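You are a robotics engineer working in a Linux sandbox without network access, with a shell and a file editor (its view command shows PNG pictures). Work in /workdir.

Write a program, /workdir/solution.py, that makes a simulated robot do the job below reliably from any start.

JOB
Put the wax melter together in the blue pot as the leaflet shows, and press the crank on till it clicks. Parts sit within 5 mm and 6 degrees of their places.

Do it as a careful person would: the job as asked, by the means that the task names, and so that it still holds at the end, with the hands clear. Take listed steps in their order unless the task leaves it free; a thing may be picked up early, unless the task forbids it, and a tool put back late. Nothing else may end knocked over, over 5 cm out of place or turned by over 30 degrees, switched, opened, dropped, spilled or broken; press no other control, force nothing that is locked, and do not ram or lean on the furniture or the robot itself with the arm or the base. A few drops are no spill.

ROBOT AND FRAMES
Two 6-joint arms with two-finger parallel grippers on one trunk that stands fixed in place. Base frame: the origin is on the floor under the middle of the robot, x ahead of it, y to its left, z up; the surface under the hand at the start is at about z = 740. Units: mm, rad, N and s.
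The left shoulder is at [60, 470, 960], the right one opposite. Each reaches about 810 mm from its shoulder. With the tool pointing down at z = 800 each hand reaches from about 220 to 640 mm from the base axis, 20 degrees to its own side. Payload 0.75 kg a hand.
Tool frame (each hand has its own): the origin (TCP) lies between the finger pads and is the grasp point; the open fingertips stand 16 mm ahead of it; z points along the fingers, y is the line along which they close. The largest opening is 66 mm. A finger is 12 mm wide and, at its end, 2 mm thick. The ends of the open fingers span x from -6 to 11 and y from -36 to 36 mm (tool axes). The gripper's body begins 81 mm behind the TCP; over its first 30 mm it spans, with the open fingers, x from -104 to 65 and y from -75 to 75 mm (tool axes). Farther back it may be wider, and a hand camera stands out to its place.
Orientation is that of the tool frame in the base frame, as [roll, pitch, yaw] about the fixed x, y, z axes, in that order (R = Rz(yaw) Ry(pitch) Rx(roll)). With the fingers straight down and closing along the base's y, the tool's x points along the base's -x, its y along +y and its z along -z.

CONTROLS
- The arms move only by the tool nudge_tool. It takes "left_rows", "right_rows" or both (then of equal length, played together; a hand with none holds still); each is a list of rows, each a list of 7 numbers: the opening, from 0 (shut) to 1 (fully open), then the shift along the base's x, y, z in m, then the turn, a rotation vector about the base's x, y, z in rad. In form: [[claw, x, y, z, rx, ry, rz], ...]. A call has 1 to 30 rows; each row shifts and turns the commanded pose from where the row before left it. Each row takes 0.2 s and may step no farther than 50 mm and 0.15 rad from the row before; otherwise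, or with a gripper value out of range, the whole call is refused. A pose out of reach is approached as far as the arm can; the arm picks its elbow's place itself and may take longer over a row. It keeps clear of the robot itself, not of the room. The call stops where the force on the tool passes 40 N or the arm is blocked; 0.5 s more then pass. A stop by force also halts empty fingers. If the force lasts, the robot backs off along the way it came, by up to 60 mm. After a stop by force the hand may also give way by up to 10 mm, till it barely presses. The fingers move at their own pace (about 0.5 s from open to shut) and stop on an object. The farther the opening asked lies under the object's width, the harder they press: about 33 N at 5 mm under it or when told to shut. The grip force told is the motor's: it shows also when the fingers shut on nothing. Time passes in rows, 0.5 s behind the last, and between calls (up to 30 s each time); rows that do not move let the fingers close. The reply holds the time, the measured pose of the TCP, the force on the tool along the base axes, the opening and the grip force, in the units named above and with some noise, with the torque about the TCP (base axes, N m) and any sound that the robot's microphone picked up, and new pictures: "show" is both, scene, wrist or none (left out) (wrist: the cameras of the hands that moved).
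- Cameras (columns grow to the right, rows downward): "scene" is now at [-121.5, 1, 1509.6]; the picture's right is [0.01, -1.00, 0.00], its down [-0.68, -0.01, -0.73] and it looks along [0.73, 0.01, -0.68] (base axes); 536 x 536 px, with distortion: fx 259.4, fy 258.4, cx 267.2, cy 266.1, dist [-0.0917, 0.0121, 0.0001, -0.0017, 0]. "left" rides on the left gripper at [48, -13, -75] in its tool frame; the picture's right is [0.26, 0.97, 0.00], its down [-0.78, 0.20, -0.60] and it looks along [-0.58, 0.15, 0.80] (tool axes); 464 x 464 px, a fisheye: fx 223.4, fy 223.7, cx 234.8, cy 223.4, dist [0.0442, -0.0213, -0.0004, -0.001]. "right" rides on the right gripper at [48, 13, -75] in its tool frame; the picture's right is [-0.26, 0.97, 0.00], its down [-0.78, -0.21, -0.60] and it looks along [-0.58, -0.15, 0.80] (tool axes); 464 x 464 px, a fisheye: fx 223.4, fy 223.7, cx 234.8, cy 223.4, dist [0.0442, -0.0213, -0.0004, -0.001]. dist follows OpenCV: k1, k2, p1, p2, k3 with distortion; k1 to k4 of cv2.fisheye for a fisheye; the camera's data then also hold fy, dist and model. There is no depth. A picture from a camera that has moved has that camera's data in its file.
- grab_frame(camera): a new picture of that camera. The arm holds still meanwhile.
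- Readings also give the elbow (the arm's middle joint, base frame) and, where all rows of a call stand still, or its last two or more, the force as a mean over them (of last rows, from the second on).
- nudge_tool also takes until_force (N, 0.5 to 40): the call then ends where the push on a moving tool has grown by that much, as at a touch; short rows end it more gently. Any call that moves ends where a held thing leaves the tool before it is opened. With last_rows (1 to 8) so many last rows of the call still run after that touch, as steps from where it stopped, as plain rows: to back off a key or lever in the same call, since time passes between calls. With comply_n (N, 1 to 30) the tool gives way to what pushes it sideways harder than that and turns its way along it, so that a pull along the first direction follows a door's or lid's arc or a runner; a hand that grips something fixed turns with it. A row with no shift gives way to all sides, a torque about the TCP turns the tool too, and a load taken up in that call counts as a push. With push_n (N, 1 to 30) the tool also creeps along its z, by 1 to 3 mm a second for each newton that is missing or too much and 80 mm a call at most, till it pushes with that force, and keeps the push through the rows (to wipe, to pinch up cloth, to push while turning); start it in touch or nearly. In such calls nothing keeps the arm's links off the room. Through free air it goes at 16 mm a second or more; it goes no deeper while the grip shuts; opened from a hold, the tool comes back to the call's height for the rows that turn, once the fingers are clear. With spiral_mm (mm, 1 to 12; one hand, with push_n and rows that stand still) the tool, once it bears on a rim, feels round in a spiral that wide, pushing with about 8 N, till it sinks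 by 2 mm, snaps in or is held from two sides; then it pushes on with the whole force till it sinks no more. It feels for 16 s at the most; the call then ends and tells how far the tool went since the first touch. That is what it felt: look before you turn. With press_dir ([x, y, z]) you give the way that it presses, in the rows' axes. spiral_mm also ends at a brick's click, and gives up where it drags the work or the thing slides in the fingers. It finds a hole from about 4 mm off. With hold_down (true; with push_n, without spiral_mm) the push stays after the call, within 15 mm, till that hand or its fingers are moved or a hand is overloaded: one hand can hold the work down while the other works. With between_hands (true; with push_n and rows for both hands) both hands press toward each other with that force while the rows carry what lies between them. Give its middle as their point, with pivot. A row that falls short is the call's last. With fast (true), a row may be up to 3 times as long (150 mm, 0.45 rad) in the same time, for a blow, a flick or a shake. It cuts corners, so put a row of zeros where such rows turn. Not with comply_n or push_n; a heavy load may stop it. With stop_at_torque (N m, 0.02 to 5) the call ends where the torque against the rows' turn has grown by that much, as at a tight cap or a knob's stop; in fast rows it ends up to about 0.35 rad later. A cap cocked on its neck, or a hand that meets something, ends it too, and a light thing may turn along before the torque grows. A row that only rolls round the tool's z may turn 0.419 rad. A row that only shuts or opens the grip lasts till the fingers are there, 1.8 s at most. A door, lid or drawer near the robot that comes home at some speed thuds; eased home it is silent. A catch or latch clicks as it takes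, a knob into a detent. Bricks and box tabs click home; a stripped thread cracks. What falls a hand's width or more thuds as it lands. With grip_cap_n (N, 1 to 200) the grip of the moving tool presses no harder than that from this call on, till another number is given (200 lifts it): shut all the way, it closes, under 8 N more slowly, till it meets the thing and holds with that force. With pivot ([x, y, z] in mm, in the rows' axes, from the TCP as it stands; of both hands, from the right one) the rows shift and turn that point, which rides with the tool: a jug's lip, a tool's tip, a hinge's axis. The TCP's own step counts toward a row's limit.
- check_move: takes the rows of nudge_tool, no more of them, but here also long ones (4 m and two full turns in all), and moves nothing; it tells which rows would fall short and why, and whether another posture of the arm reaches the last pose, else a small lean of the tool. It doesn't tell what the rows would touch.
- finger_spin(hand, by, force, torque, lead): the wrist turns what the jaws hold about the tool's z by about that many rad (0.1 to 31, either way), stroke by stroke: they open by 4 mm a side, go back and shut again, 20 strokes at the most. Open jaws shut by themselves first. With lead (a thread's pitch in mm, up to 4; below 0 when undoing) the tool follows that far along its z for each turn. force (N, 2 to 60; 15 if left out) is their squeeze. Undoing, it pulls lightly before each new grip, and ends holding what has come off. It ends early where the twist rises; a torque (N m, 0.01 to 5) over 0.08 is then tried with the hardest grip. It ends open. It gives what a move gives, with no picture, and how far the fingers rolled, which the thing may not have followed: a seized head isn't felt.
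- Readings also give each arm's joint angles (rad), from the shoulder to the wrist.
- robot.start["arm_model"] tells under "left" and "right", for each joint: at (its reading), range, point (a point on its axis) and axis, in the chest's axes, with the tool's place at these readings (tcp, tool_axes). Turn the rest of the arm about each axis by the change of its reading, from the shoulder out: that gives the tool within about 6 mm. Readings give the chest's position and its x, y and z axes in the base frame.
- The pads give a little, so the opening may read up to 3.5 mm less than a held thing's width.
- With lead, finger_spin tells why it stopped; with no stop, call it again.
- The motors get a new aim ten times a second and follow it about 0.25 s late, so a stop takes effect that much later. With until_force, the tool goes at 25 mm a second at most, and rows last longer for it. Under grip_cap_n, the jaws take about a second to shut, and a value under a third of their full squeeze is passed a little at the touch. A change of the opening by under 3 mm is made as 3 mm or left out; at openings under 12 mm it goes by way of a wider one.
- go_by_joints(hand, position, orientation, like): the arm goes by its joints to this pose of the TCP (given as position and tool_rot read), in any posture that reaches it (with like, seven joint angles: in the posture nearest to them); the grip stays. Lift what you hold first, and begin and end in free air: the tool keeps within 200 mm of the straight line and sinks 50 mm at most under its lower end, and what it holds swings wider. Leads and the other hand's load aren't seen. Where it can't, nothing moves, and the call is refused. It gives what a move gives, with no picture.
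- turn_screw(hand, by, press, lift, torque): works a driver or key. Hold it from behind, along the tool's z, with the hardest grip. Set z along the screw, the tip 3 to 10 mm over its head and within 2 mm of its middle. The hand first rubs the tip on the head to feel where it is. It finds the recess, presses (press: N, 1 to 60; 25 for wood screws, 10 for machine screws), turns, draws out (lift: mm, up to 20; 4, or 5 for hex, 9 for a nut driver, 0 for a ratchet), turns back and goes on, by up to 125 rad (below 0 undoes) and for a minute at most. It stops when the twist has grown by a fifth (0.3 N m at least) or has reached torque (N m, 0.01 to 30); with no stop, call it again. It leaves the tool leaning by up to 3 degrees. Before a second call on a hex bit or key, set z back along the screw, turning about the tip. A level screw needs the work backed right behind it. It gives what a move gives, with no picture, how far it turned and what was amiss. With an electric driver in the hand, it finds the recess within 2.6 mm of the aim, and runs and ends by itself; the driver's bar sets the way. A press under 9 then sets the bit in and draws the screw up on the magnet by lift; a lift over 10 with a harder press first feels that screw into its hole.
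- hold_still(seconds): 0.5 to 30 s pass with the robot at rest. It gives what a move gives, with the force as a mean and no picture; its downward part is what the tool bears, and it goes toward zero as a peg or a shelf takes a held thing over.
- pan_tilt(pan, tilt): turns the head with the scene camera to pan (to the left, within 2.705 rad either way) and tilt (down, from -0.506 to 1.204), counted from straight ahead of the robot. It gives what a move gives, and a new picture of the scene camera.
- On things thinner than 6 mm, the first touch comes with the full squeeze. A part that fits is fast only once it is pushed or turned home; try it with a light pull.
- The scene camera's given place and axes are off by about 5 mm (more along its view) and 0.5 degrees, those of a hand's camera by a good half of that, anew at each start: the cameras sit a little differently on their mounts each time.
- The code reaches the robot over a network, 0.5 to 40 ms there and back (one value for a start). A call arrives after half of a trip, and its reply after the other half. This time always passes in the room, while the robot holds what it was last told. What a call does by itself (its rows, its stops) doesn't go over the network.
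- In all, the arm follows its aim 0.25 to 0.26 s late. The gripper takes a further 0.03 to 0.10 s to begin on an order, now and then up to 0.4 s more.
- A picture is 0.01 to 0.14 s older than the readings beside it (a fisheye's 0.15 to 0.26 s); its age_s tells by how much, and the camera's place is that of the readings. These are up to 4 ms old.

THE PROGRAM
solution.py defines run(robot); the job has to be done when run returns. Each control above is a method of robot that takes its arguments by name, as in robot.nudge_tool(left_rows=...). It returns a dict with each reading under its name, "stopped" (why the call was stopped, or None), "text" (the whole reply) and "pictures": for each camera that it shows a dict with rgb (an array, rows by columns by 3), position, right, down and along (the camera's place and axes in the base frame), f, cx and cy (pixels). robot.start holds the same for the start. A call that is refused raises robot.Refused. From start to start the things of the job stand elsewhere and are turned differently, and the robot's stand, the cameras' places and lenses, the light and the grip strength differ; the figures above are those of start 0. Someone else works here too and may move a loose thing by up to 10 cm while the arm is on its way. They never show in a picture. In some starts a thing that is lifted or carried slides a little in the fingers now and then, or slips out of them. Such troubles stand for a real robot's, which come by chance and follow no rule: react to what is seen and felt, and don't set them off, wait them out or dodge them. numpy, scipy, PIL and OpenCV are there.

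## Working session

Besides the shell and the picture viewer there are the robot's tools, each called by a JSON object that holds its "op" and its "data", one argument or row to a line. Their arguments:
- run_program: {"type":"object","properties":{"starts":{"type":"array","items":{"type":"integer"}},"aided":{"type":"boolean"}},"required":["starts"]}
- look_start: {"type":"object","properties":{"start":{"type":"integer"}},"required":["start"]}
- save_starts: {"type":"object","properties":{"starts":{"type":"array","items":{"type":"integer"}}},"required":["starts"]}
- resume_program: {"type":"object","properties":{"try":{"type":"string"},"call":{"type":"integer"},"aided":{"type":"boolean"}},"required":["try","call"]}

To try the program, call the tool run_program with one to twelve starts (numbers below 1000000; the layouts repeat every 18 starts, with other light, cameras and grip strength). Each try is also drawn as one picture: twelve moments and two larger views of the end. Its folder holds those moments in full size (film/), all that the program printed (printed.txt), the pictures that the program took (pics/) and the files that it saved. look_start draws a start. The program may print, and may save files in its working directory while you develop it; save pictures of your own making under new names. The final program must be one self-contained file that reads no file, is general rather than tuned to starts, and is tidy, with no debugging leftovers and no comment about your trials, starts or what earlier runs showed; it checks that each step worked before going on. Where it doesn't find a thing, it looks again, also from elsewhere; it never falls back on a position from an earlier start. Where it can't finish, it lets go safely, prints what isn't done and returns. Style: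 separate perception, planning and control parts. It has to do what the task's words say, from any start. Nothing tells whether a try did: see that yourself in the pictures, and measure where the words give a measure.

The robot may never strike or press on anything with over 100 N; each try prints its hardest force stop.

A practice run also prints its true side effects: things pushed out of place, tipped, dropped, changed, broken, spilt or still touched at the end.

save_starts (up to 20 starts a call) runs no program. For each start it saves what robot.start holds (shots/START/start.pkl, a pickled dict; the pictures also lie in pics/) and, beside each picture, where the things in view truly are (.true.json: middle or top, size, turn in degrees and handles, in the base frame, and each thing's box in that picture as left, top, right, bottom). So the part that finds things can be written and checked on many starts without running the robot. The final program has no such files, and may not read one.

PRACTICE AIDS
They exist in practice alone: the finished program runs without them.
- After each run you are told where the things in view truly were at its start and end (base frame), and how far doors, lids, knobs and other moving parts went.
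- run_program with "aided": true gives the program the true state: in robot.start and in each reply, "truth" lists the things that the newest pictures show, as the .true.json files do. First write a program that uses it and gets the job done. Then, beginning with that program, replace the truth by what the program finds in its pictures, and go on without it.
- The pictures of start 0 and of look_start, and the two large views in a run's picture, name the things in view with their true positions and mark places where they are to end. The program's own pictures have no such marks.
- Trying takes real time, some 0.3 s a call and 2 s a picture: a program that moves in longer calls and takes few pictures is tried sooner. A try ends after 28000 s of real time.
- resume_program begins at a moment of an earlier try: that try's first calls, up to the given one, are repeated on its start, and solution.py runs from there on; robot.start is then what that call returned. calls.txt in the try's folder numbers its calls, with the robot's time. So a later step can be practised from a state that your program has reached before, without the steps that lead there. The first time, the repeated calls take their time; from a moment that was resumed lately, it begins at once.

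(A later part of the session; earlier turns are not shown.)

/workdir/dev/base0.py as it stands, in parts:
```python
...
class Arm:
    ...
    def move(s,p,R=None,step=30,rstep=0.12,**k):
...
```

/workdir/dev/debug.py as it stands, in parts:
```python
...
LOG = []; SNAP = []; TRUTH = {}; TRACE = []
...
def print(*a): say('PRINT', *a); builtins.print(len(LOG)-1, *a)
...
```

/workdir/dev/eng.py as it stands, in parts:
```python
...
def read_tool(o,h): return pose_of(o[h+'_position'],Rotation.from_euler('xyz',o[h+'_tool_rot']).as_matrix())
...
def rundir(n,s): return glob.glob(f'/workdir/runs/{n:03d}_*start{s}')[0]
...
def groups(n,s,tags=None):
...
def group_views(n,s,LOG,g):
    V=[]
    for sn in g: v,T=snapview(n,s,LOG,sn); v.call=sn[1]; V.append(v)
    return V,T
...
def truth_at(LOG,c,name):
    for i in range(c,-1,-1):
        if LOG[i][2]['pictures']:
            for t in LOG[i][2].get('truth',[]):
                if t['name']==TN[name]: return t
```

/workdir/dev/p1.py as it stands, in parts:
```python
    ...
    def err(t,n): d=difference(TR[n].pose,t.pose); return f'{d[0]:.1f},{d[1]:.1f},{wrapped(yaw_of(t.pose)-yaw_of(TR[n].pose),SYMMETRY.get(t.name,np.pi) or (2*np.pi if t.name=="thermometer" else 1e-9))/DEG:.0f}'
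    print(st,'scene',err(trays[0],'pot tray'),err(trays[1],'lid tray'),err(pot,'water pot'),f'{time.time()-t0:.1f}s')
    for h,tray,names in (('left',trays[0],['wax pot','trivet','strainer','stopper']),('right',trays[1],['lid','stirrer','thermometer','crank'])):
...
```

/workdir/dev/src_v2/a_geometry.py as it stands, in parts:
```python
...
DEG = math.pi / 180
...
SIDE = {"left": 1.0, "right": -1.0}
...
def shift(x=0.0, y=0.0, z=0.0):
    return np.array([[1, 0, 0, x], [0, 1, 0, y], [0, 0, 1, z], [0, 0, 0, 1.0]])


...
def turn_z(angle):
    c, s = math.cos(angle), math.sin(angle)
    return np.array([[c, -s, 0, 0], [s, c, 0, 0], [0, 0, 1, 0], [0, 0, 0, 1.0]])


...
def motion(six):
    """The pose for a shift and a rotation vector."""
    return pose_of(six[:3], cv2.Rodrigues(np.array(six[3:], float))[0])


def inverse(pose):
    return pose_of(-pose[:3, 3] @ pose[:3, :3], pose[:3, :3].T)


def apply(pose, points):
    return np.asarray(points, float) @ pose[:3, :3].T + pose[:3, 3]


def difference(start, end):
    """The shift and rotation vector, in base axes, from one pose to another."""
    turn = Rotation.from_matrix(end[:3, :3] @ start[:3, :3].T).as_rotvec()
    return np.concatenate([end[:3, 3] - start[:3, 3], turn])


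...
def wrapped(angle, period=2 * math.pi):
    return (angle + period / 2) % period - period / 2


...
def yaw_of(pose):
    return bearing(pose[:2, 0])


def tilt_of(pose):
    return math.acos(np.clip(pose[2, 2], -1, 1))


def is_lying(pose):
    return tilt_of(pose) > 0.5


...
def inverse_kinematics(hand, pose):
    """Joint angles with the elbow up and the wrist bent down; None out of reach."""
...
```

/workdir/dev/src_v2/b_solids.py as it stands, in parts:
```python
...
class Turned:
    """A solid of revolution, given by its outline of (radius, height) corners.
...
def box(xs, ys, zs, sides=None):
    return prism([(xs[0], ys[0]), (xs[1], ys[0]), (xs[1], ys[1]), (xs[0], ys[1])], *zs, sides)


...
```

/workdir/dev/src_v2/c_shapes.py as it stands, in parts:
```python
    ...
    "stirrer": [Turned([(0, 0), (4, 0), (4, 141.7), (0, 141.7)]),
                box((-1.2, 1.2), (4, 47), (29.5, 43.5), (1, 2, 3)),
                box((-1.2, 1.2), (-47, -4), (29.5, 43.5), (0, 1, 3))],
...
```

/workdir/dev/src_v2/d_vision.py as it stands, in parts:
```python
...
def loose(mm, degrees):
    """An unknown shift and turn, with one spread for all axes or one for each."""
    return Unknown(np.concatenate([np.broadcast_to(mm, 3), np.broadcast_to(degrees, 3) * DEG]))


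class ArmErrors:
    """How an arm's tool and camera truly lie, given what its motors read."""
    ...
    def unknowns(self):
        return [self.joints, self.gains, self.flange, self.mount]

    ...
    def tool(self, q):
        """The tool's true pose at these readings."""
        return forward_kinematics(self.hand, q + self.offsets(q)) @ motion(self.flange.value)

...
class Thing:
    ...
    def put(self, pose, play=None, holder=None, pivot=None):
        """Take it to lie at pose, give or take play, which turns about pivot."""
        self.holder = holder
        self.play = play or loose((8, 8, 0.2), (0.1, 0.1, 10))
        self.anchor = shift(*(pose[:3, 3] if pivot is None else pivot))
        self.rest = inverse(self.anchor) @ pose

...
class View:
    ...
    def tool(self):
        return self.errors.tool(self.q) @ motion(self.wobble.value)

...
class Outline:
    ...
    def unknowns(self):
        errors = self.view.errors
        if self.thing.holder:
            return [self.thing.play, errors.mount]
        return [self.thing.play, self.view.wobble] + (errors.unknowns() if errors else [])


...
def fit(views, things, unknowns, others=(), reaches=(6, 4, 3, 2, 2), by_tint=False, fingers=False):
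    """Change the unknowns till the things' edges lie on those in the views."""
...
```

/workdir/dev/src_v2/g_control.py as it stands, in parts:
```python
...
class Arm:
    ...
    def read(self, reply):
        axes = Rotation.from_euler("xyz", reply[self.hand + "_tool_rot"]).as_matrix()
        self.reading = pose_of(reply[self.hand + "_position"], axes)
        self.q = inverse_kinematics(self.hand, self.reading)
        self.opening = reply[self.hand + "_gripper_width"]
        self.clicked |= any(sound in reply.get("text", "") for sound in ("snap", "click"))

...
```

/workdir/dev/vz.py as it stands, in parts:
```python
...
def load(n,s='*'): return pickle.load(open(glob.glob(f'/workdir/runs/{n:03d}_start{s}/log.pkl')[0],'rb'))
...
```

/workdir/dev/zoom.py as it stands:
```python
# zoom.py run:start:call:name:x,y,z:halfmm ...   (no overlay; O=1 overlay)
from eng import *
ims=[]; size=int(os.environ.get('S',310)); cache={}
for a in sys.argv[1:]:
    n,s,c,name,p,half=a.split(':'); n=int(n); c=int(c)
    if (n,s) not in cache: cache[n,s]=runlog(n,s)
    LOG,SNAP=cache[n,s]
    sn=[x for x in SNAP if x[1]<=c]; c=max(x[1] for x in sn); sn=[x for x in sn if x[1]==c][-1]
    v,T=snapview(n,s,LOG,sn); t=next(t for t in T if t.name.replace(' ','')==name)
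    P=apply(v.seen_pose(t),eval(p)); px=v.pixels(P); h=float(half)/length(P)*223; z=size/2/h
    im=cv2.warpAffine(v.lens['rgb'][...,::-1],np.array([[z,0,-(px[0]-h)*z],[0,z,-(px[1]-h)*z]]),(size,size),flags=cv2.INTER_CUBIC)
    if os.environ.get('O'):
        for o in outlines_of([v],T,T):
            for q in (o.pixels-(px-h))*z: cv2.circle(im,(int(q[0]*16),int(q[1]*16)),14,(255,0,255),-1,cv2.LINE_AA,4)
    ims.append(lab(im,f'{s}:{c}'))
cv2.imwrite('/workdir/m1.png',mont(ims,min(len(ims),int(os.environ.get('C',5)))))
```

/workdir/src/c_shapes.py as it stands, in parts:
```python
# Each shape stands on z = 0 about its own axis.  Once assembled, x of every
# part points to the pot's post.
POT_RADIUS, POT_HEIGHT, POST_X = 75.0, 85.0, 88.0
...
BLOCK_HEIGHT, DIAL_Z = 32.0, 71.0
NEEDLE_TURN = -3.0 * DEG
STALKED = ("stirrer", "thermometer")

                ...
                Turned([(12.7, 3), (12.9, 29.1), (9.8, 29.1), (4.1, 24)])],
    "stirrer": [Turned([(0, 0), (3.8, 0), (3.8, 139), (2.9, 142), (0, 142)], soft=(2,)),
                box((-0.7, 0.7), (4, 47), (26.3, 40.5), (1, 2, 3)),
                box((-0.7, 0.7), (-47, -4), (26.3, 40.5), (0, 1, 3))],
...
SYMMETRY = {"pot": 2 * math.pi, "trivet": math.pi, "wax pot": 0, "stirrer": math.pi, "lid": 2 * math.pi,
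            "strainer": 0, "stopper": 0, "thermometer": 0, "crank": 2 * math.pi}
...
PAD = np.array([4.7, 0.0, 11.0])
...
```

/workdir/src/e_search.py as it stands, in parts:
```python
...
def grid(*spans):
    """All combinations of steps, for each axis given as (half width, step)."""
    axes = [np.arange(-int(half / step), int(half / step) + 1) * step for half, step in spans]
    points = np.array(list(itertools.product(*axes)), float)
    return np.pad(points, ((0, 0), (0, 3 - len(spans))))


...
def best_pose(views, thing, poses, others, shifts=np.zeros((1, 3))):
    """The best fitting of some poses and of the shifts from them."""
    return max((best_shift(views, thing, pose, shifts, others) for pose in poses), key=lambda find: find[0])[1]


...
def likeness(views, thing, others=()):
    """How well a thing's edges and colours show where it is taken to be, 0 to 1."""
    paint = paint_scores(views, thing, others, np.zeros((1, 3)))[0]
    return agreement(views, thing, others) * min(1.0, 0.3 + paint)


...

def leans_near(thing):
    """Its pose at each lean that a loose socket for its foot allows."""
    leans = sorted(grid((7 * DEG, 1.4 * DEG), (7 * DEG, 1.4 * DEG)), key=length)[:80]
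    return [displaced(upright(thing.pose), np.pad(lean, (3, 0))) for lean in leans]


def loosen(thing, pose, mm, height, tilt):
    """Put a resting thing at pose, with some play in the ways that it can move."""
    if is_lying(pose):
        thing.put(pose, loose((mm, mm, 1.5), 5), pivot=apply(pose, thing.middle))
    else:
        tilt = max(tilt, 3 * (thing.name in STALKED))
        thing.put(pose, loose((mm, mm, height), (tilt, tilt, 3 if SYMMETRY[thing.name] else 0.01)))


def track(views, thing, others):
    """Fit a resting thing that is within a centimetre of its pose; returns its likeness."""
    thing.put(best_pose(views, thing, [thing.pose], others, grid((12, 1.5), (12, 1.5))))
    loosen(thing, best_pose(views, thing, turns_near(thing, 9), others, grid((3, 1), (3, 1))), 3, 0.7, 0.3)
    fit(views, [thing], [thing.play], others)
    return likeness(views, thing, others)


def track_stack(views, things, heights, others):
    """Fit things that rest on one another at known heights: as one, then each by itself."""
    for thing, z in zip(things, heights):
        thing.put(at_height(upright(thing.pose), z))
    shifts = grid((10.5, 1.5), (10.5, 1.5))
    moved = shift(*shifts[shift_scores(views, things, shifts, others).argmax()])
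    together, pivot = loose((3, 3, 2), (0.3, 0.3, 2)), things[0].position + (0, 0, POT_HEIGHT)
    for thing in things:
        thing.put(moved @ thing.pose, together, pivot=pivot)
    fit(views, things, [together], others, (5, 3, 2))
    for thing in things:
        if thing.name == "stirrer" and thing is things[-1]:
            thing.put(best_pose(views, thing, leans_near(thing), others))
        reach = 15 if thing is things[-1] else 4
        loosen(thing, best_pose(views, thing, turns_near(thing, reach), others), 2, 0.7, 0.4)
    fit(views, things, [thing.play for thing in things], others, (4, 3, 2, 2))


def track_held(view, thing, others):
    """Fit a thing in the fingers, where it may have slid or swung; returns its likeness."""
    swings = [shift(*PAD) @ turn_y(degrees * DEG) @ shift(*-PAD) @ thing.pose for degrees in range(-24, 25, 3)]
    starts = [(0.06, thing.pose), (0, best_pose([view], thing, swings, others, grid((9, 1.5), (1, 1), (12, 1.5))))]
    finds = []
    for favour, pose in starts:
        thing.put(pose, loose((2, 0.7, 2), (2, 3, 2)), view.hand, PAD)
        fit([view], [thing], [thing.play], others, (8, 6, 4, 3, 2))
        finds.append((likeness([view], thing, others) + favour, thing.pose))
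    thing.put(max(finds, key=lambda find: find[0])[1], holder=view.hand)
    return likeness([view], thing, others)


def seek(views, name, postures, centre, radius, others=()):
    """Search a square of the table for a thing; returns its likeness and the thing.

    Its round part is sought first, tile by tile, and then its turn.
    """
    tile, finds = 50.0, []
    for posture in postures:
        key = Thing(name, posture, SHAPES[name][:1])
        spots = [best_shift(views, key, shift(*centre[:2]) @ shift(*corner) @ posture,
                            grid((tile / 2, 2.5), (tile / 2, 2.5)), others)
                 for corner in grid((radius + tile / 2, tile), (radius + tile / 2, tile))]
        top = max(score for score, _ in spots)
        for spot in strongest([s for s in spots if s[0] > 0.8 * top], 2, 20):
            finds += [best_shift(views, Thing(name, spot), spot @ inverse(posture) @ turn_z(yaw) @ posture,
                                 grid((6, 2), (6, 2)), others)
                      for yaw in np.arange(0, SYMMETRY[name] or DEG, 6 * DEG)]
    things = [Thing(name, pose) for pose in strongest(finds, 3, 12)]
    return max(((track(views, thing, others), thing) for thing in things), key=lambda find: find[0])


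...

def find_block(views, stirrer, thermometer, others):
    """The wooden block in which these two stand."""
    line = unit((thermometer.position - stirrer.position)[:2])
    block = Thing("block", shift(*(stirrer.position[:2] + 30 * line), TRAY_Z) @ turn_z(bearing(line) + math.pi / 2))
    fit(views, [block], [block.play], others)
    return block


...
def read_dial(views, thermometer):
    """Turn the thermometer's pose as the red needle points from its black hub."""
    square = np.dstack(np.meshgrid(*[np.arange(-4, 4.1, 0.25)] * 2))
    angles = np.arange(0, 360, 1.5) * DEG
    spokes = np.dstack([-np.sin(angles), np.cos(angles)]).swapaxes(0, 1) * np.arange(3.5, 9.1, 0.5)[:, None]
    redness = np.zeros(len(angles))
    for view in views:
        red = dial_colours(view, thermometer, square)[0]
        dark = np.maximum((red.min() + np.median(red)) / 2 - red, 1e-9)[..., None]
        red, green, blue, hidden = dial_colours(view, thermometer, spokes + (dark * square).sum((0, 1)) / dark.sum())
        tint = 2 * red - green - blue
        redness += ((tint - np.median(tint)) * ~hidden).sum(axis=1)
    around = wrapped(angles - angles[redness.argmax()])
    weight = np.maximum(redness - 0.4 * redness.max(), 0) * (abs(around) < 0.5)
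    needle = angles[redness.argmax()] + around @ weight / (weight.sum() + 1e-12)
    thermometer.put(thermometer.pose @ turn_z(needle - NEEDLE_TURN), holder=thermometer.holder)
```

```bash
cd /workdir && python3 - <<'E'
s=open('src/e_search.py').read()
s=s.replace("turn_z(needle - NEEDLE_TURN)","turn_z(needle)")
a=s.index('def leans_near('); b=s.index('def loosen(')
s=s[:a]+s[b:]
s=s.replace('''        if thing.name == "stirrer" and thing is things[-1]:
            thing.put(best_pose(views, thing, leans_near(thing), others))
''','')
a=s.index('def loosen('); b=s.index('def track(')
s=s[:a]+'''def loosen(thing, pose, mm, height, tilt):
    """Put a resting thing at pose, with some play in the ways that it can move."""
    if is_lying(pose):
        play = loose((mm, mm, 1.5), 5)
    else:
        play = loose((mm, mm, height), (tilt, tilt, 3 if SYMMETRY[thing.name] else 0.01))
    thing.put(pose, play, pivot=apply(pose, thing.middle))


'''+s[b:]
s=s.replace('''others, grid((3, 1), (3, 1))), 3, 0.7, 0.3)''','''others, grid((3, 1), (3, 1))), 3, 0.7,
           0.8 if thing.name in STALKED else 0.3)''')
a=s.index('def track_held('); b=s.index('def seek(')
s=s[:a]+'''def pivoted(pose, axis, reach, step):
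    """A pose in the tool frame, turned about the pads by each step within reach degrees."""
    return [shift(*PAD) @ motion(np.pad(axis, (3, 0)) * degrees * DEG) @ shift(*-PAD) @ pose
            for degrees in sorted(range(-reach, reach + 1, step), key=abs)]


def track_held(view, thing, others):
    """Fit a thing in the fingers, where it may have turned, slid or swung; returns its likeness."""
    def fitted(pose):
        turns = pivoted(pose, pose[:3, 2], 20 if SYMMETRY[thing.name] else 0, 1)
        pose = best_pose([view], thing, turns, others, grid((2, 1), (1, 1), (2, 2)))
        thing.put(pose, loose((2, 0.7, 2), (1, 2, 2)), view.hand, PAD)
        fit([view], [thing], [thing.play], others, (7, 5, 4, 3, 2))
        return likeness([view], thing, others), thing.pose

    expected = thing.pose
    score, pose = fitted(expected)
    if score < 0.6:
        swings = pivoted(expected, (0, 1, 0), 30, 3)
        slid = fitted(best_pose([view], thing, swings, others, grid((9, 1.5), (1, 1), (12, 1.5))))
        if slid[0] > score + 0.07:
            score, pose = slid
    thing.put(pose, holder=view.hand)
    return score


'''+s[b:]
open('src/e_search.py','w').write(s)
s=open('src/c_shapes.py').read()
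s=s.replace("NEEDLE_TURN = -3.0 * DEG\n","")
s=s.replace("part points to the pot's post.","part points to the pot's post, and the thermometer's needle along y.")
open('src/c_shapes.py','w').write(s)
E
cd dev && cat >> eng.py <<'E'
def run_errors(n,s):
    D=pickle.load(open(rundir(n,s)+'/errors.pkl','rb')); E={h:ArmErrors(h) for h in SIDE}
    for h in SIDE:
        for u,v in zip(E[h].unknowns(),D[h]): u.value[:]=v
    return E
def fv(v, d=1): return ','.join(f'{x:.{d}f}' for x in v)
def fp(p): return f'({fv(p[:3,3])} y{yaw_of(p)/DEG:.1f} t{tilt_of(p)/DEG:.1f})'
E
cat > t3.py <<'E'
# re-run track_held on logged views:  t3.py run:start ...
from eng import *
for a in sys.argv[1:]:
    n,s=a.split(':'); n=int(n); LOG,gs=groups(n,s); E=run_errors(n,s); rest={}
    for g in gs:
        for name,p,h in g[0][5]:
            if not h: rest[name]=(p,g[-1][1])
        if g[0][0]!='held': continue
        V,T=group_views(n,s,LOG,g); t=next(t for t in T if t.holder); v=V[0]; h=v.hand
        p,c=rest[t.name]; c=next(i for i in range(c,v.call) if LOG[i][1].get(h+'_rows',[[1]])[0][0]==0)
        before=inverse(E[h].tool(inverse_kinematics(h,read_tool(LOG[c][2],h))))@p; t.put(before,holder=h)
        t0=time.time(); r=track_held(v,t,T)
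        if t.name=='thermometer': read_dial(V,t)
        d=t.pose@inverse(before); tr=truth_at(LOG,v.call,t.name); P=v.tool@t.pose
        print(s,v.call,f'{t.name:11} {r:.2f} shift',fv(apply(d,PAD)-PAD),'turn',fv(difference(before,t.pose)[3:]/DEG),f'| yawerr {wrapped(yaw_of(P)/DEG-tr["yaw"]-90,180):.1f} tilt {tilt_of(P)/DEG:.1f}/{tr["tilt"]} off',fv(apply(P,t.middle)-tr['centre']),f'{time.time()-t0:.1f}s')
E
python3 t3.py 8:1 8:3 8:10
```

```text
1 90 trivet      0.90 shift -0.3,0.4,0.1 turn 0.3,0.2,-0.2 | yawerr -0.4 tilt 0.6/1 off -0.3,2.8,1.6 0.2s
1 128 wax pot     0.79 shift -2.3,-0.2,0.3 turn 1.0,-0.6,-0.1 | yawerr 2.4 tilt 1.2/2 off -0.3,2.8,1.6 0.1s
1 163 stirrer     0.69 shift -2.6,-0.3,2.4 turn 0.0,1.2,0.8 | yawerr -0.2 tilt 1.1/0 off 0.8,0.7,-1.3 0.2s
1 195 lid         0.79 shift 0.4,0.9,0.0 turn -0.2,-0.2,7.5 | yawerr 0.8 tilt 0.2/0 off 0.2,0.7,2.1 0.3s
1 217 lid         0.82 shift 0.3,1.1,0.3 turn 0.4,-3.0,8.0 | yawerr 0.5 tilt 2.4/3 off 0.8,0.5,2.4 0.3s
1 235 lid         0.84 shift 0.6,0.8,0.1 turn 0.2,-6.4,8.1 | yawerr 0.6 tilt 2.9/3 off 0.1,0.8,2.4 0.3s
1 302 lid         0.81 shift 0.1,0.0,-0.4 turn -0.2,-0.1,-0.2 | yawerr 0.8 tilt 0.3/0 off 0.4,0.6,2.6 0.3s
1 340 strainer    0.75 shift -0.0,0.2,-0.3 turn 0.4,0.8,-0.0 | yawerr 76.1 tilt 0.9/0 off 0.0,2.9,0.9 0.1s
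1 369 stopper     0.61 shift -0.6,0.3,2.0 turn -0.2,-2.9,-0.1 | yawerr 0.1 tilt 2.7/0 off 0.1,2.4,-1.0 0.3s
1 396 thermometer 0.61 shift 0.8,-0.3,-1.8 turn 0.8,1.0,-0.4 | yawerr -0.3 tilt 1.4/4 off -0.2,-2.8,1.8 0.1s
1 427 crank       0.60 shift 1.3,0.5,0.7 turn -1.2,-1.0,-6.5 | yawerr -0.3 tilt 1.5/0 off 1.2,0.9,1.8 0.4s
1 486 crank       0.76 shift -0.1,-0.7,-1.0 turn -0.5,0.0,-0.2 | yawerr -0.2 tilt 0.5/1 off -0.0,2.0,1.2 0.4s
3 91 trivet      0.90 shift -0.4,0.0,0.4 turn 0.1,0.6,0.1 | yawerr -0.6 tilt 0.4/0 off 3.4,-5.6,1.8 0.2s
3 132 wax pot     0.78 shift 1.2,-1.2,0.4 turn 0.7,-0.3,-0.2 | yawerr 3.4 tilt 1.3/1 off 3.3,-4.8,0.8 0.1s
3 170 stirrer     0.64 shift 1.4,-0.5,-3.9 turn 0.6,-1.8,-2.3 | yawerr 0.7 tilt 1.4/0 off 3.5,-3.1,3.0 0.2s
3 206 lid         0.90 shift 0.4,-0.9,-0.8 turn 0.2,0.1,-0.5 | yawerr -0.4 tilt 0.8/1 off 3.6,-2.5,1.2 0.3s
3 254 strainer    0.69 shift 0.4,0.3,-0.5 turn -0.3,-0.0,0.1 | yawerr -48.5 tilt 0.4/1 off 3.4,-4.7,1.3 0.1s
3 309 stopper     0.67 shift -0.6,-0.6,0.8 turn -0.2,-0.3,-0.0 | yawerr 2.8 tilt 0.7/0 off 3.2,-5.1,-0.3 0.1s
3 342 thermometer 0.68 shift -0.1,-0.4,-1.3 turn 0.5,0.5,-3.3 | yawerr -1.4 tilt 1.0/3 off 4.1,-3.7,0.8 0.1s
3 385 crank       0.80 shift -1.2,1.2,0.7 turn -0.7,1.7,-0.3 | yawerr -1.2 tilt 1.9/2 off -1.0,-6.8,0.1 0.2s
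3 407 crank       0.81 shift 1.8,0.1,1.3 turn -0.3,0.0,6.9 | yawerr -0.8 tilt 0.7/1 off 3.6,-2.7,0.2 0.4s
10 95 trivet      0.80 shift 0.0,-0.7,0.5 turn -0.1,0.3,0.2 | yawerr 0.3 tilt 0.4/1 off 3.8,-1.8,0.6 0.2s
10 131 wax pot     0.80 shift 0.6,0.3,0.2 turn -1.0,-0.1,0.5 | yawerr 1.2 tilt 1.0/1 off 3.5,-2.1,0.6 0.1s
10 173 stirrer     0.58 shift -3.1,-0.3,0.8 turn 0.5,-0.9,-0.5 | yawerr -0.9 tilt 1.2/1 off 5.0,2.8,-0.9 0.5s
10 206 lid         0.86 shift -0.1,-0.5,-0.1 turn 0.0,-1.8,-7.3 | yawerr -0.5 tilt 1.9/2 off 3.4,0.1,0.2 0.4s
10 217 lid         0.86 shift 0.0,-0.3,-0.3 turn 0.1,-1.7,-7.4 | yawerr -0.0 tilt 0.2/0 off 3.8,0.6,0.7 0.3s
10 226 lid         0.87 shift -0.0,-0.4,0.0 turn 0.1,-1.8,-7.3 | yawerr -0.9 tilt 0.5/1 off 3.3,0.1,0.3 0.4s
10 236 lid         0.86 shift 0.0,-0.3,-0.2 turn 0.1,-1.8,-7.3 | yawerr -0.5 tilt 0.5/0 off 3.4,0.3,0.9 0.4s
10 245 lid         0.85 shift 0.0,-0.3,-0.3 turn 0.0,-1.8,-7.3 | yawerr -0.1 tilt 0.1/0 off 3.6,-0.1,0.9 0.4s
10 256 lid         0.85 shift 0.0,-0.1,-0.2 turn -0.0,-1.8,-7.3 | yawerr -0.1 tilt 0.2/0 off 3.8,0.0,0.5 0.4s
10 293 lid         0.86 shift -0.1,-0.4,-0.4 turn 0.2,-0.4,0.8 | yawerr -0.7 tilt 0.6/0 off 2.8,-0.3,1.3 0.3s
10 338 strainer    0.77 shift -0.1,-0.1,0.5 turn 0.1,0.5,-0.0 | yawerr 53.1 tilt 0.5/0 off 4.0,-1.4,0.1 0.1s
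10 366 stopper     0.74 shift 0.5,0.6,0.4 turn 0.0,0.5,0.0 | yawerr 1.1 tilt 0.9/0 off 3.8,-1.7,-1.4 0.1s
10 397 thermometer 0.62 shift 0.1,-0.5,-0.5 turn 0.0,-1.4,-1.6 | yawerr -0.6 tilt 1.5/6 off 3.9,1.4,-1.3 0.1s
10 454 thermometer 0.63 shift -1.5,-0.1,-0.2 turn 1.0,0.6,9.4 | yawerr 0.3 tilt 1.0/2 off 2.6,-3.3,-0.3 0.1s
```

```bash
cd /workdir/dev && O=1 S=420 C=3 python3 zoom.py 8:1:163:stirrer:0,0,80:60 8:3:170:stirrer:0,0,80:60 8:10:173:stirrer:0,0,80:60 8:1:153:stirrer:0,0,80:60 8:3:186:stirrer:0,0,80:60 8:10:187:stirrer:0,0,80:60
```

```text
(no output)
```

View /workdir/m1.png

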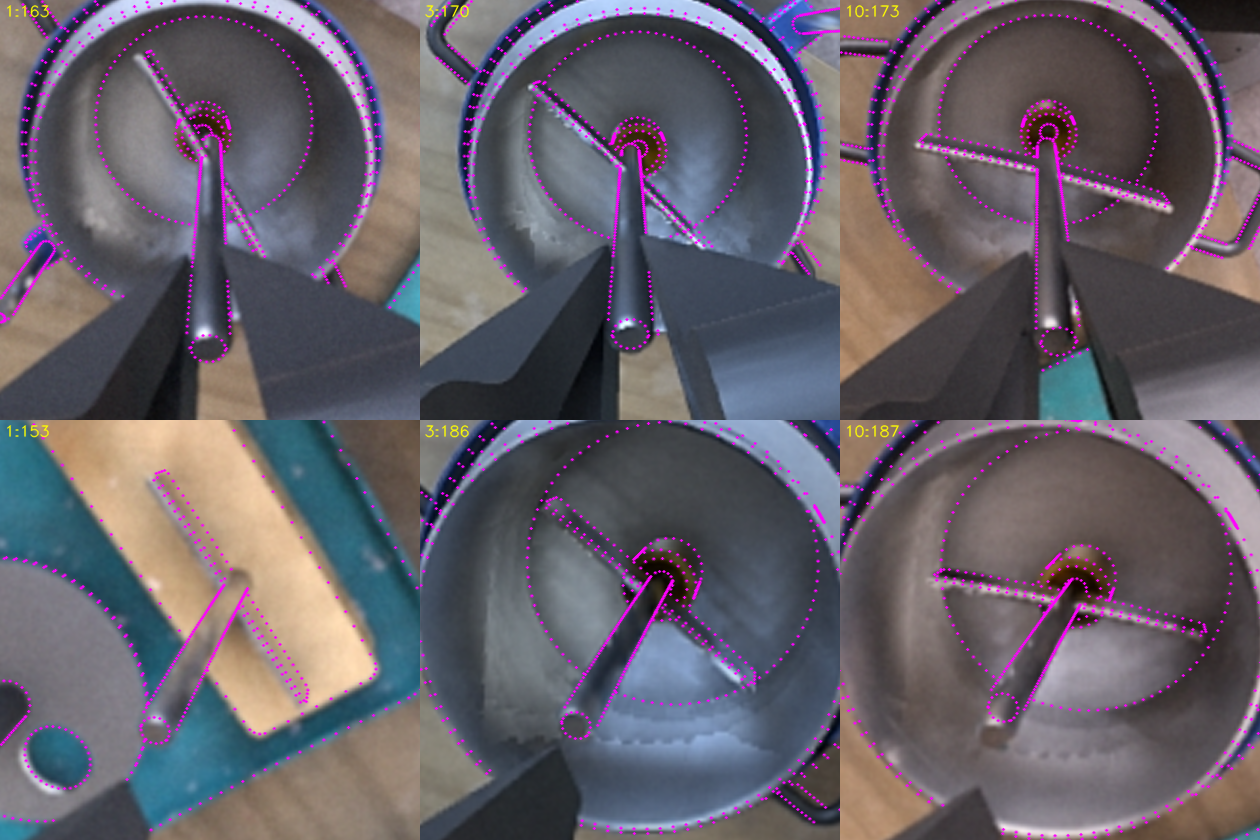

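```bash
cd /workdir/dev && cat > t4.py <<'E'
from eng import *
cases=[]
for a in ('8:1','8:3','8:10'):
    n,s=a.split(':'); n=int(n); LOG,gs=groups(n,s); E=run_errors(n,s); rest={}
    for g in gs:
        for name,p,h in g[0][5]:
            if not h: rest[name]=(p,g[-1][1])
        if g[0][0]!='held' or not any(h and nm=='stirrer' for nm,p,h in g[0][5]): continue
        V,T=group_views(n,s,LOG,g); t=next(t for t in T if t.holder); v=V[0]; h=v.hand
        p,c=rest[t.name]; c=next(i for i in range(c,v.call) if LOG[i][1].get(h+'_rows',[[1]])[0][0]==0)
        cases.append((v,t,T,inverse(E[h].tool(inverse_kinematics(h,read_tool(LOG[c][2],h))))@p))
for r in (3.9,):
 for th in (0.7,1.2,1.6):
  for z0,z1 in ((26.3,40.5),(28,42),(29.5,43.5),(30,45),(32,44),(28,44),(30,42),(32,46)):
    out=[]
    for v,t,T,before in cases:
        t.solids=[Turned([(0,0),(r,0),(r,139),(2.9,142),(0,142)],soft=(2,)),box((-th,th),(4,47),(z0,z1),(1,2,3)),box((-th,th),(-47,-4),(z0,z1),(0,1,3))]
        t.put(before,holder=v.hand); l=track_held(v,t,T); d=t.pose@inverse(before)
        out.append(f'{l:.2f} {fv(apply(d,PAD)-PAD)} foot {fv(t.position-before[:3,3])}')
    print(r,th,z0,z1,' | '.join(out))
E
python3 t4.py; S=420 C=3 python3 zoom.py 8:1:163:stirrer:0,30,37:30 8:3:170:stirrer:0,30,37:30 8:10:173:stirrer:0,30,37:30 8:3:160:stirrer:0,30,37:30 8:10:163:stirrer:0,-30,37:30 8:10:187:stirrer:0,-30,37:30
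```

```text
3.9 0.7 26.3 40.5 0.68 -3.2,-0.4,3.2 foot -0.5,-0.3,3.1 | 0.66 0.4,-0.7,-2.7 foot -3.6,-2.1,-2.8 | 0.60 -1.5,0.9,-1.1 foot -4.5,-2.2,-1.2
3.9 0.7 28 42 0.70 -2.6,-0.3,2.6 foot -0.3,-0.1,2.5 | 0.67 -0.3,-0.9,-1.6 foot -3.4,-2.2,-1.7 | 0.60 -1.5,0.9,-1.0 foot -4.1,-2.0,-1.1
3.9 0.7 29.5 43.5 0.70 -3.2,-0.5,3.2 foot -0.5,-0.3,3.1 | 0.69 0.3,-0.7,-2.5 foot -3.1,-2.0,-2.6 | 0.62 -2.8,-0.5,2.1 foot -4.9,-0.7,2.1
3.9 0.7 30 45 0.70 -2.1,-0.1,1.4 foot -0.2,-0.2,1.3 | 0.68 -0.5,-0.9,-1.2 foot -3.2,-2.1,-1.2 | 0.59 -3.0,-0.5,2.5 foot -4.7,-0.7,2.5
3.9 0.7 32 44 0.73 -3.2,-0.5,3.2 foot -0.5,-0.3,3.2 | 0.71 0.3,-0.7,-2.5 foot -0.9,-1.3,-2.5 | 0.66 -2.7,-0.5,2.3 foot -4.1,-0.4,2.3
3.9 0.7 28 44 0.71 -3.4,-0.5,3.5 foot -0.8,-0.5,3.4 | 0.69 -0.2,-0.9,-1.7 foot -3.6,-2.2,-1.7 | 0.59 -3.2,-0.6,2.6 foot -5.4,-0.9,2.6
3.9 0.7 30 42 0.73 -3.1,-0.4,3.1 foot -0.4,-0.2,3.0 | 0.69 0.3,-0.7,-2.6 foot -1.0,-1.4,-2.6 | 0.67 -3.2,-0.5,2.7 foot -4.7,-0.8,2.7
3.9 0.7 32 46 0.70 -2.2,-0.2,1.5 foot -0.2,-0.1,1.4 | 0.68 -0.0,-0.8,-1.8 foot -2.5,-1.9,-1.8 | 0.58 -1.0,1.0,-1.5 foot -2.8,-1.6,-1.5
3.9 1.2 26.3 40.5 0.62 -2.0,-0.2,3.5 foot -0.6,-0.3,3.5 | 0.72 0.5,-0.7,-2.2 foot -0.9,-1.3,-2.2 | 0.79 -2.3,-0.4,2.2 foot -2.0,0.4,2.2
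3.9 1.2 28 42 0.69 -3.3,-0.5,3.2 foot -0.5,-0.4,3.2 | 0.72 0.6,-0.7,-2.2 foot -0.6,-1.2,-2.2 | 0.70 -0.7,1.2,-1.0 foot -1.0,0.1,-1.0
3.9 1.2 29.5 43.5 0.68 -1.8,-0.1,1.6 foot 0.4,0.6,1.6 | 0.71 0.6,-0.7,-2.1 foot -0.2,-1.1,-2.1 | 0.70 -0.4,1.1,-1.3 foot -0.5,0.2,-1.3
3.9 1.2 30 45 0.70 -2.5,-0.3,2.6 foot -0.4,-0.1,2.5 | 0.70 0.1,-0.8,-1.3 foot 0.1,-1.1,-1.3 | 0.71 -0.3,1.2,-1.4 foot 0.0,0.3,-1.4
3.9 1.2 32 44 0.71 -2.7,-0.4,2.8 foot -0.5,-0.2,2.8 | 0.62 -0.4,-0.9,0.1 foot 3.4,-0.5,0.1 | 0.66 -0.8,1.0,-0.7 foot -0.1,0.3,-0.7
3.9 1.2 28 44 0.67 -1.8,-0.1,3.8 foot -0.3,0.2,3.8 | 0.71 0.8,-0.6,-2.5 foot -0.5,-1.1,-2.5 | 0.71 -0.7,1.1,-0.9 foot -0.5,0.2,-0.9
3.9 1.2 30 42 0.70 -2.7,-0.3,2.7 foot 0.1,0.3,2.7 | 0.62 -0.1,-0.8,-0.8 foot 2.2,-0.7,-0.8 | 0.65 -1.0,1.1,-0.6 foot -0.8,0.1,-0.6
3.9 1.2 32 46 0.67 -1.9,-0.2,3.5 foot -0.7,-0.1,3.4 | 0.70 -0.1,-0.8,-0.9 foot 0.7,-1.0,-0.9 | 0.69 -0.3,1.1,-1.3 foot 0.5,0.4,-1.3
3.9 1.6 26.3 40.5 0.68 -2.7,-0.3,2.7 foot -0.0,0.0,2.7 | 0.72 0.5,-0.7,-2.2 foot -1.2,-1.5,-2.2 | 0.64 -0.6,1.2,-1.7 foot -1.9,-0.3,-1.7
3.9 1.6 28 42 0.66 -3.0,-0.4,2.9 foot -0.3,-0.2,2.9 | 0.71 0.1,-0.8,-1.6 foot -1.2,-1.5,-1.6 | 0.64 -0.6,1.2,-1.5 foot -1.5,-0.1,-1.5
3.9 1.6 29.5 43.5 0.66 -2.1,-0.2,4.0 foot -0.5,-0.0,3.9 | 0.72 0.5,-0.7,-2.2 foot -0.9,-1.3,-2.2 | 0.66 -0.9,1.1,-0.8 foot -1.1,0.0,-0.8
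3.9 1.6 30 45 0.64 -1.9,-0.2,3.9 foot -0.4,0.1,3.9 | 0.71 0.6,-0.7,-2.2 foot -0.7,-1.2,-2.2 | 0.67 -0.8,1.0,-0.6 foot -0.7,0.1,-0.6
3.9 1.6 32 44 0.63 -1.8,-0.1,3.3 foot -0.7,-0.0,3.2 | 0.70 0.5,-0.7,-2.1 foot -0.6,-1.2,-2.1 | 0.63 -1.1,1.0,-0.3 foot -0.7,0.1,-0.3
3.9 1.6 28 44 0.68 -3.1,-0.5,3.1 foot -0.4,-0.2,3.0 | 0.73 0.6,-0.7,-2.3 foot -1.0,-1.3,-2.3 | 0.67 -0.9,1.1,-0.7 foot -1.0,0.0,-0.7
3.9 1.6 30 42 0.65 -1.7,-0.1,3.6 foot -0.4,0.1,3.5 | 0.63 0.2,-0.7,-1.6 foot 1.5,-0.8,-1.6 | 0.62 -0.7,1.2,-1.3 foot -1.3,-0.0,-1.4
3.9 1.6 32 46 0.67 -2.9,-0.4,2.8 foot -0.3,0.0,2.7 | 0.70 0.5,-0.7,-2.0 foot -0.2,-1.1,-2.0 | 0.65 -0.7,1.1,-0.8 foot -0.3,0.2,-0.8
```

View /workdir/m1.png

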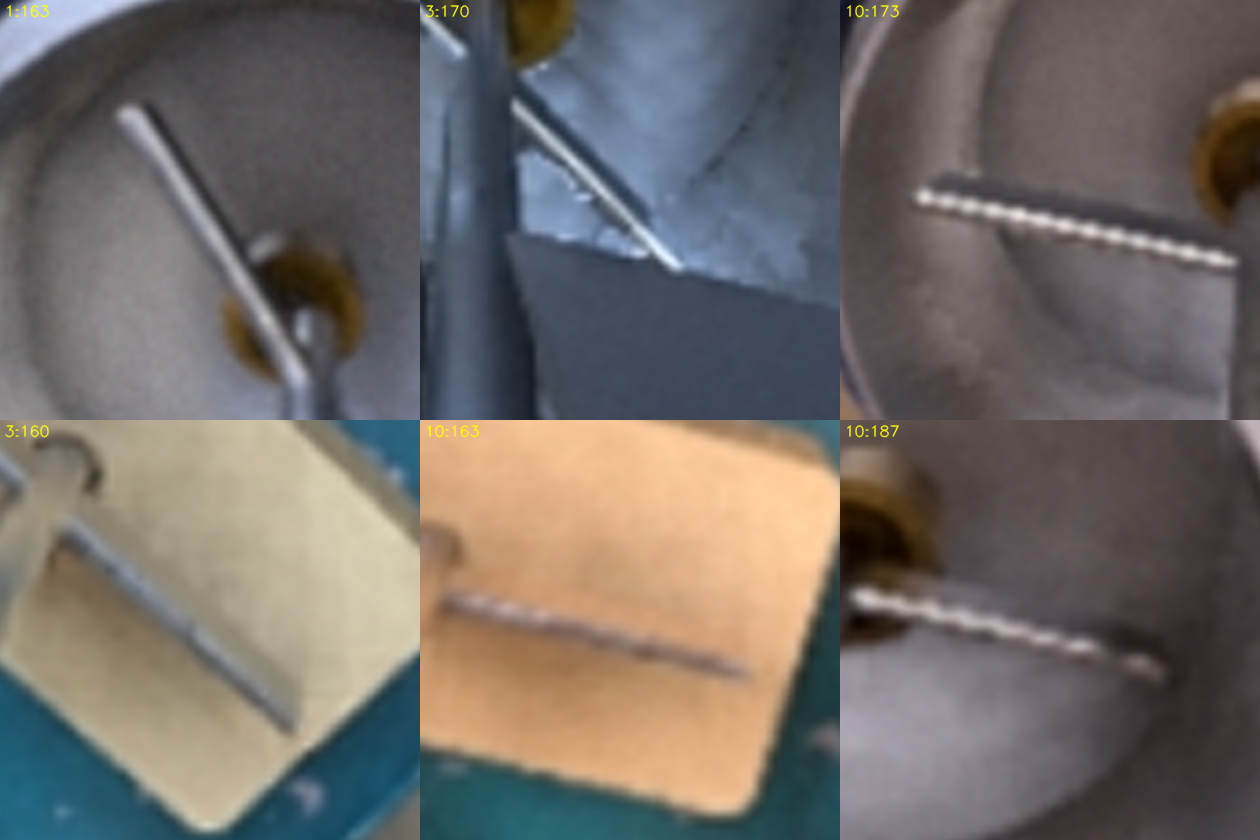

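```bash
cd /workdir && python3 - <<'E'
s=open('src/c_shapes.py').read()
s=s.replace("(-0.7, 0.7)","(-1.2, 1.2)").replace("(26.3, 40.5)","(30, 45)").replace("(3.8, 0), (3.8, 139)","(3.9, 0), (3.9, 139)")
open('src/c_shapes.py','w').write(s)
s=open('src/e_search.py').read()
s=s.replace("grid((2, 1), (1, 1), (2, 2))","grid((2, 1), (1, 1))").replace("loose((2, 0.7, 2), (1, 2, 2))","loose((1.5, 0.7, 1.5), (1, 2, 2))")
open('src/e_search.py','w').write(s)
E
cd dev; sed -i "s/f'{time.time()-t0:.1f}s')/f'rel {wrapped(yaw_of(before)\/DEG,22.5):.1f} -> {wrapped(yaw_of(t.pose)\/DEG,22.5):.1f} ({yaw_of(t.pose)\/DEG:.1f})')/" t3.py; python3 t3.py 8:1 8:3 8:10 | grep 'lid\|crank\|therm\|stirr' | cut -c1-150
```

```text
1 163 stirrer     0.67 shift -1.4,0.0,1.1 turn -0.4,1.0,-0.3 | yawerr 0.9 tilt 1.1/0 off -0.4,0.5,0.0 rel 7.6 -> 7.3 (74.8)
1 195 lid         0.79 shift 0.4,0.9,-0.0 turn -0.2,-0.2,7.5 | yawerr 0.8 tilt 0.2/0 off 0.2,0.7,2.1 rel -7.3 -> 0.2 (-112.3)
1 217 lid         0.81 shift 0.3,1.1,0.3 turn 0.4,-3.0,7.9 | yawerr 0.6 tilt 2.4/3 off 0.8,0.5,2.4 rel -7.3 -> 0.6 (-111.9)
1 235 lid         0.83 shift 0.6,0.8,0.1 turn 0.2,-6.4,8.1 | yawerr 0.6 tilt 2.9/3 off 0.1,0.8,2.4 rel -7.3 -> 0.9 (-111.6)
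1 302 lid         0.81 shift 0.1,0.0,-0.4 turn -0.2,-0.1,-0.1 | yawerr 0.8 tilt 0.3/0 off 0.4,0.6,2.6 rel -7.3 -> -7.4 (-74.9)
1 396 thermometer 0.62 shift 0.6,-0.4,-1.2 turn 0.8,1.1,-0.4 | yawerr -0.2 tilt 1.4/4 off 0.0,-2.7,1.1 rel -8.2 -> -8.6 (-98.6)
1 427 crank       0.73 shift 2.4,0.3,-0.3 turn -0.6,2.0,-8.0 | yawerr 1.2 tilt 2.1/0 off 0.2,0.3,3.9 rel 7.6 -> -0.4 (-157.9)
1 486 crank       0.76 shift -0.2,-0.7,-0.9 turn -0.5,-0.0,-0.2 | yawerr -0.2 tilt 0.5/1 off 0.0,2.0,1.1 rel 0.1 -> -0.1 (179.9)
3 170 stirrer     0.70 shift 0.2,-0.7,-1.5 turn 0.2,-0.1,-0.2 | yawerr -1.4 tilt 0.4/0 off 3.1,-3.2,0.6 rel -7.5 -> -7.7 (-120.2)
3 206 lid         0.90 shift 0.4,-0.9,-0.8 turn 0.1,0.1,-0.5 | yawerr -0.4 tilt 0.8/1 off 3.6,-2.5,1.2 rel -7.3 -> -7.8 (149.7)
3 342 thermometer 0.68 shift -0.1,-0.4,-1.2 turn 0.5,0.5,-3.3 | yawerr -1.4 tilt 1.0/3 off 4.2,-3.6,0.8 rel -9.8 -> 9.3 (99.3)
3 385 crank       0.80 shift -1.2,1.2,0.7 turn -0.7,1.7,-0.3 | yawerr -1.2 tilt 1.9/2 off -1.0,-6.8,0.1 rel -0.3 -> -0.6 (89.4)
3 407 crank       0.81 shift 1.8,0.1,1.3 turn -0.3,0.0,6.9 | yawerr -0.8 tilt 0.6/1 off 3.7,-2.7,0.2 rel -7.7 -> -0.9 (156.6)
10 173 stirrer     0.70 shift -1.1,1.0,0.5 turn 0.4,0.4,0.0 | yawerr -1.4 tilt 0.5/1 off 2.8,0.1,-0.6 rel 7.4 -> 7.4 (29.9)
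10 206 lid         0.86 shift -0.1,-0.5,-0.1 turn 0.0,-1.8,-7.3 | yawerr -0.5 tilt 1.9/2 off 3.4,0.1,0.1 rel 7.4 -> 0.1 (-67.4)
10 217 lid         0.86 shift 0.0,-0.3,-0.3 turn 0.1,-1.7,-7.4 | yawerr -0.0 tilt 0.2/0 off 3.8,0.6,0.7 rel 7.4 -> -0.0 (-67.5)
10 226 lid         0.87 shift -0.0,-0.4,0.0 turn 0.1,-1.8,-7.3 | yawerr -0.9 tilt 0.5/1 off 3.3,0.1,0.3 rel 7.4 -> 0.1 (-67.4)
10 236 lid         0.86 shift 0.0,-0.3,-0.2 turn 0.1,-1.8,-7.3 | yawerr -0.5 tilt 0.5/0 off 3.4,0.3,0.9 rel 7.4 -> 0.1 (-67.4)
10 245 lid         0.85 shift 0.0,-0.3,-0.3 turn 0.0,-1.8,-7.3 | yawerr -0.1 tilt 0.1/0 off 3.6,-0.1,0.9 rel 7.4 -> 0.0 (-67.5)
10 256 lid         0.85 shift 0.0,-0.1,-0.2 turn -0.0,-1.8,-7.3 | yawerr -0.1 tilt 0.2/0 off 3.8,0.0,0.6 rel 7.4 -> 0.1 (-67.4)
10 293 lid         0.86 shift -0.1,-0.4,-0.4 turn 0.2,-0.4,0.8 | yawerr -0.7 tilt 0.6/0 off 2.8,-0.3,1.3 rel -7.4 -> -6.6 (-119.1)
10 397 thermometer 0.62 shift 0.0,-0.5,-0.4 turn 0.0,-1.4,-1.6 | yawerr -0.6 tilt 1.5/6 off 3.9,1.4,-1.3 rel 6.7 -> 5.1 (-84.9)
10 454 thermometer 0.63 shift -1.6,-0.1,-0.1 turn 1.0,0.6,9.4 | yawerr 0.3 tilt 1.0/2 off 2.6,-3.3,-0.4 rel 4.8 -> -8.3 (-98.3)
```

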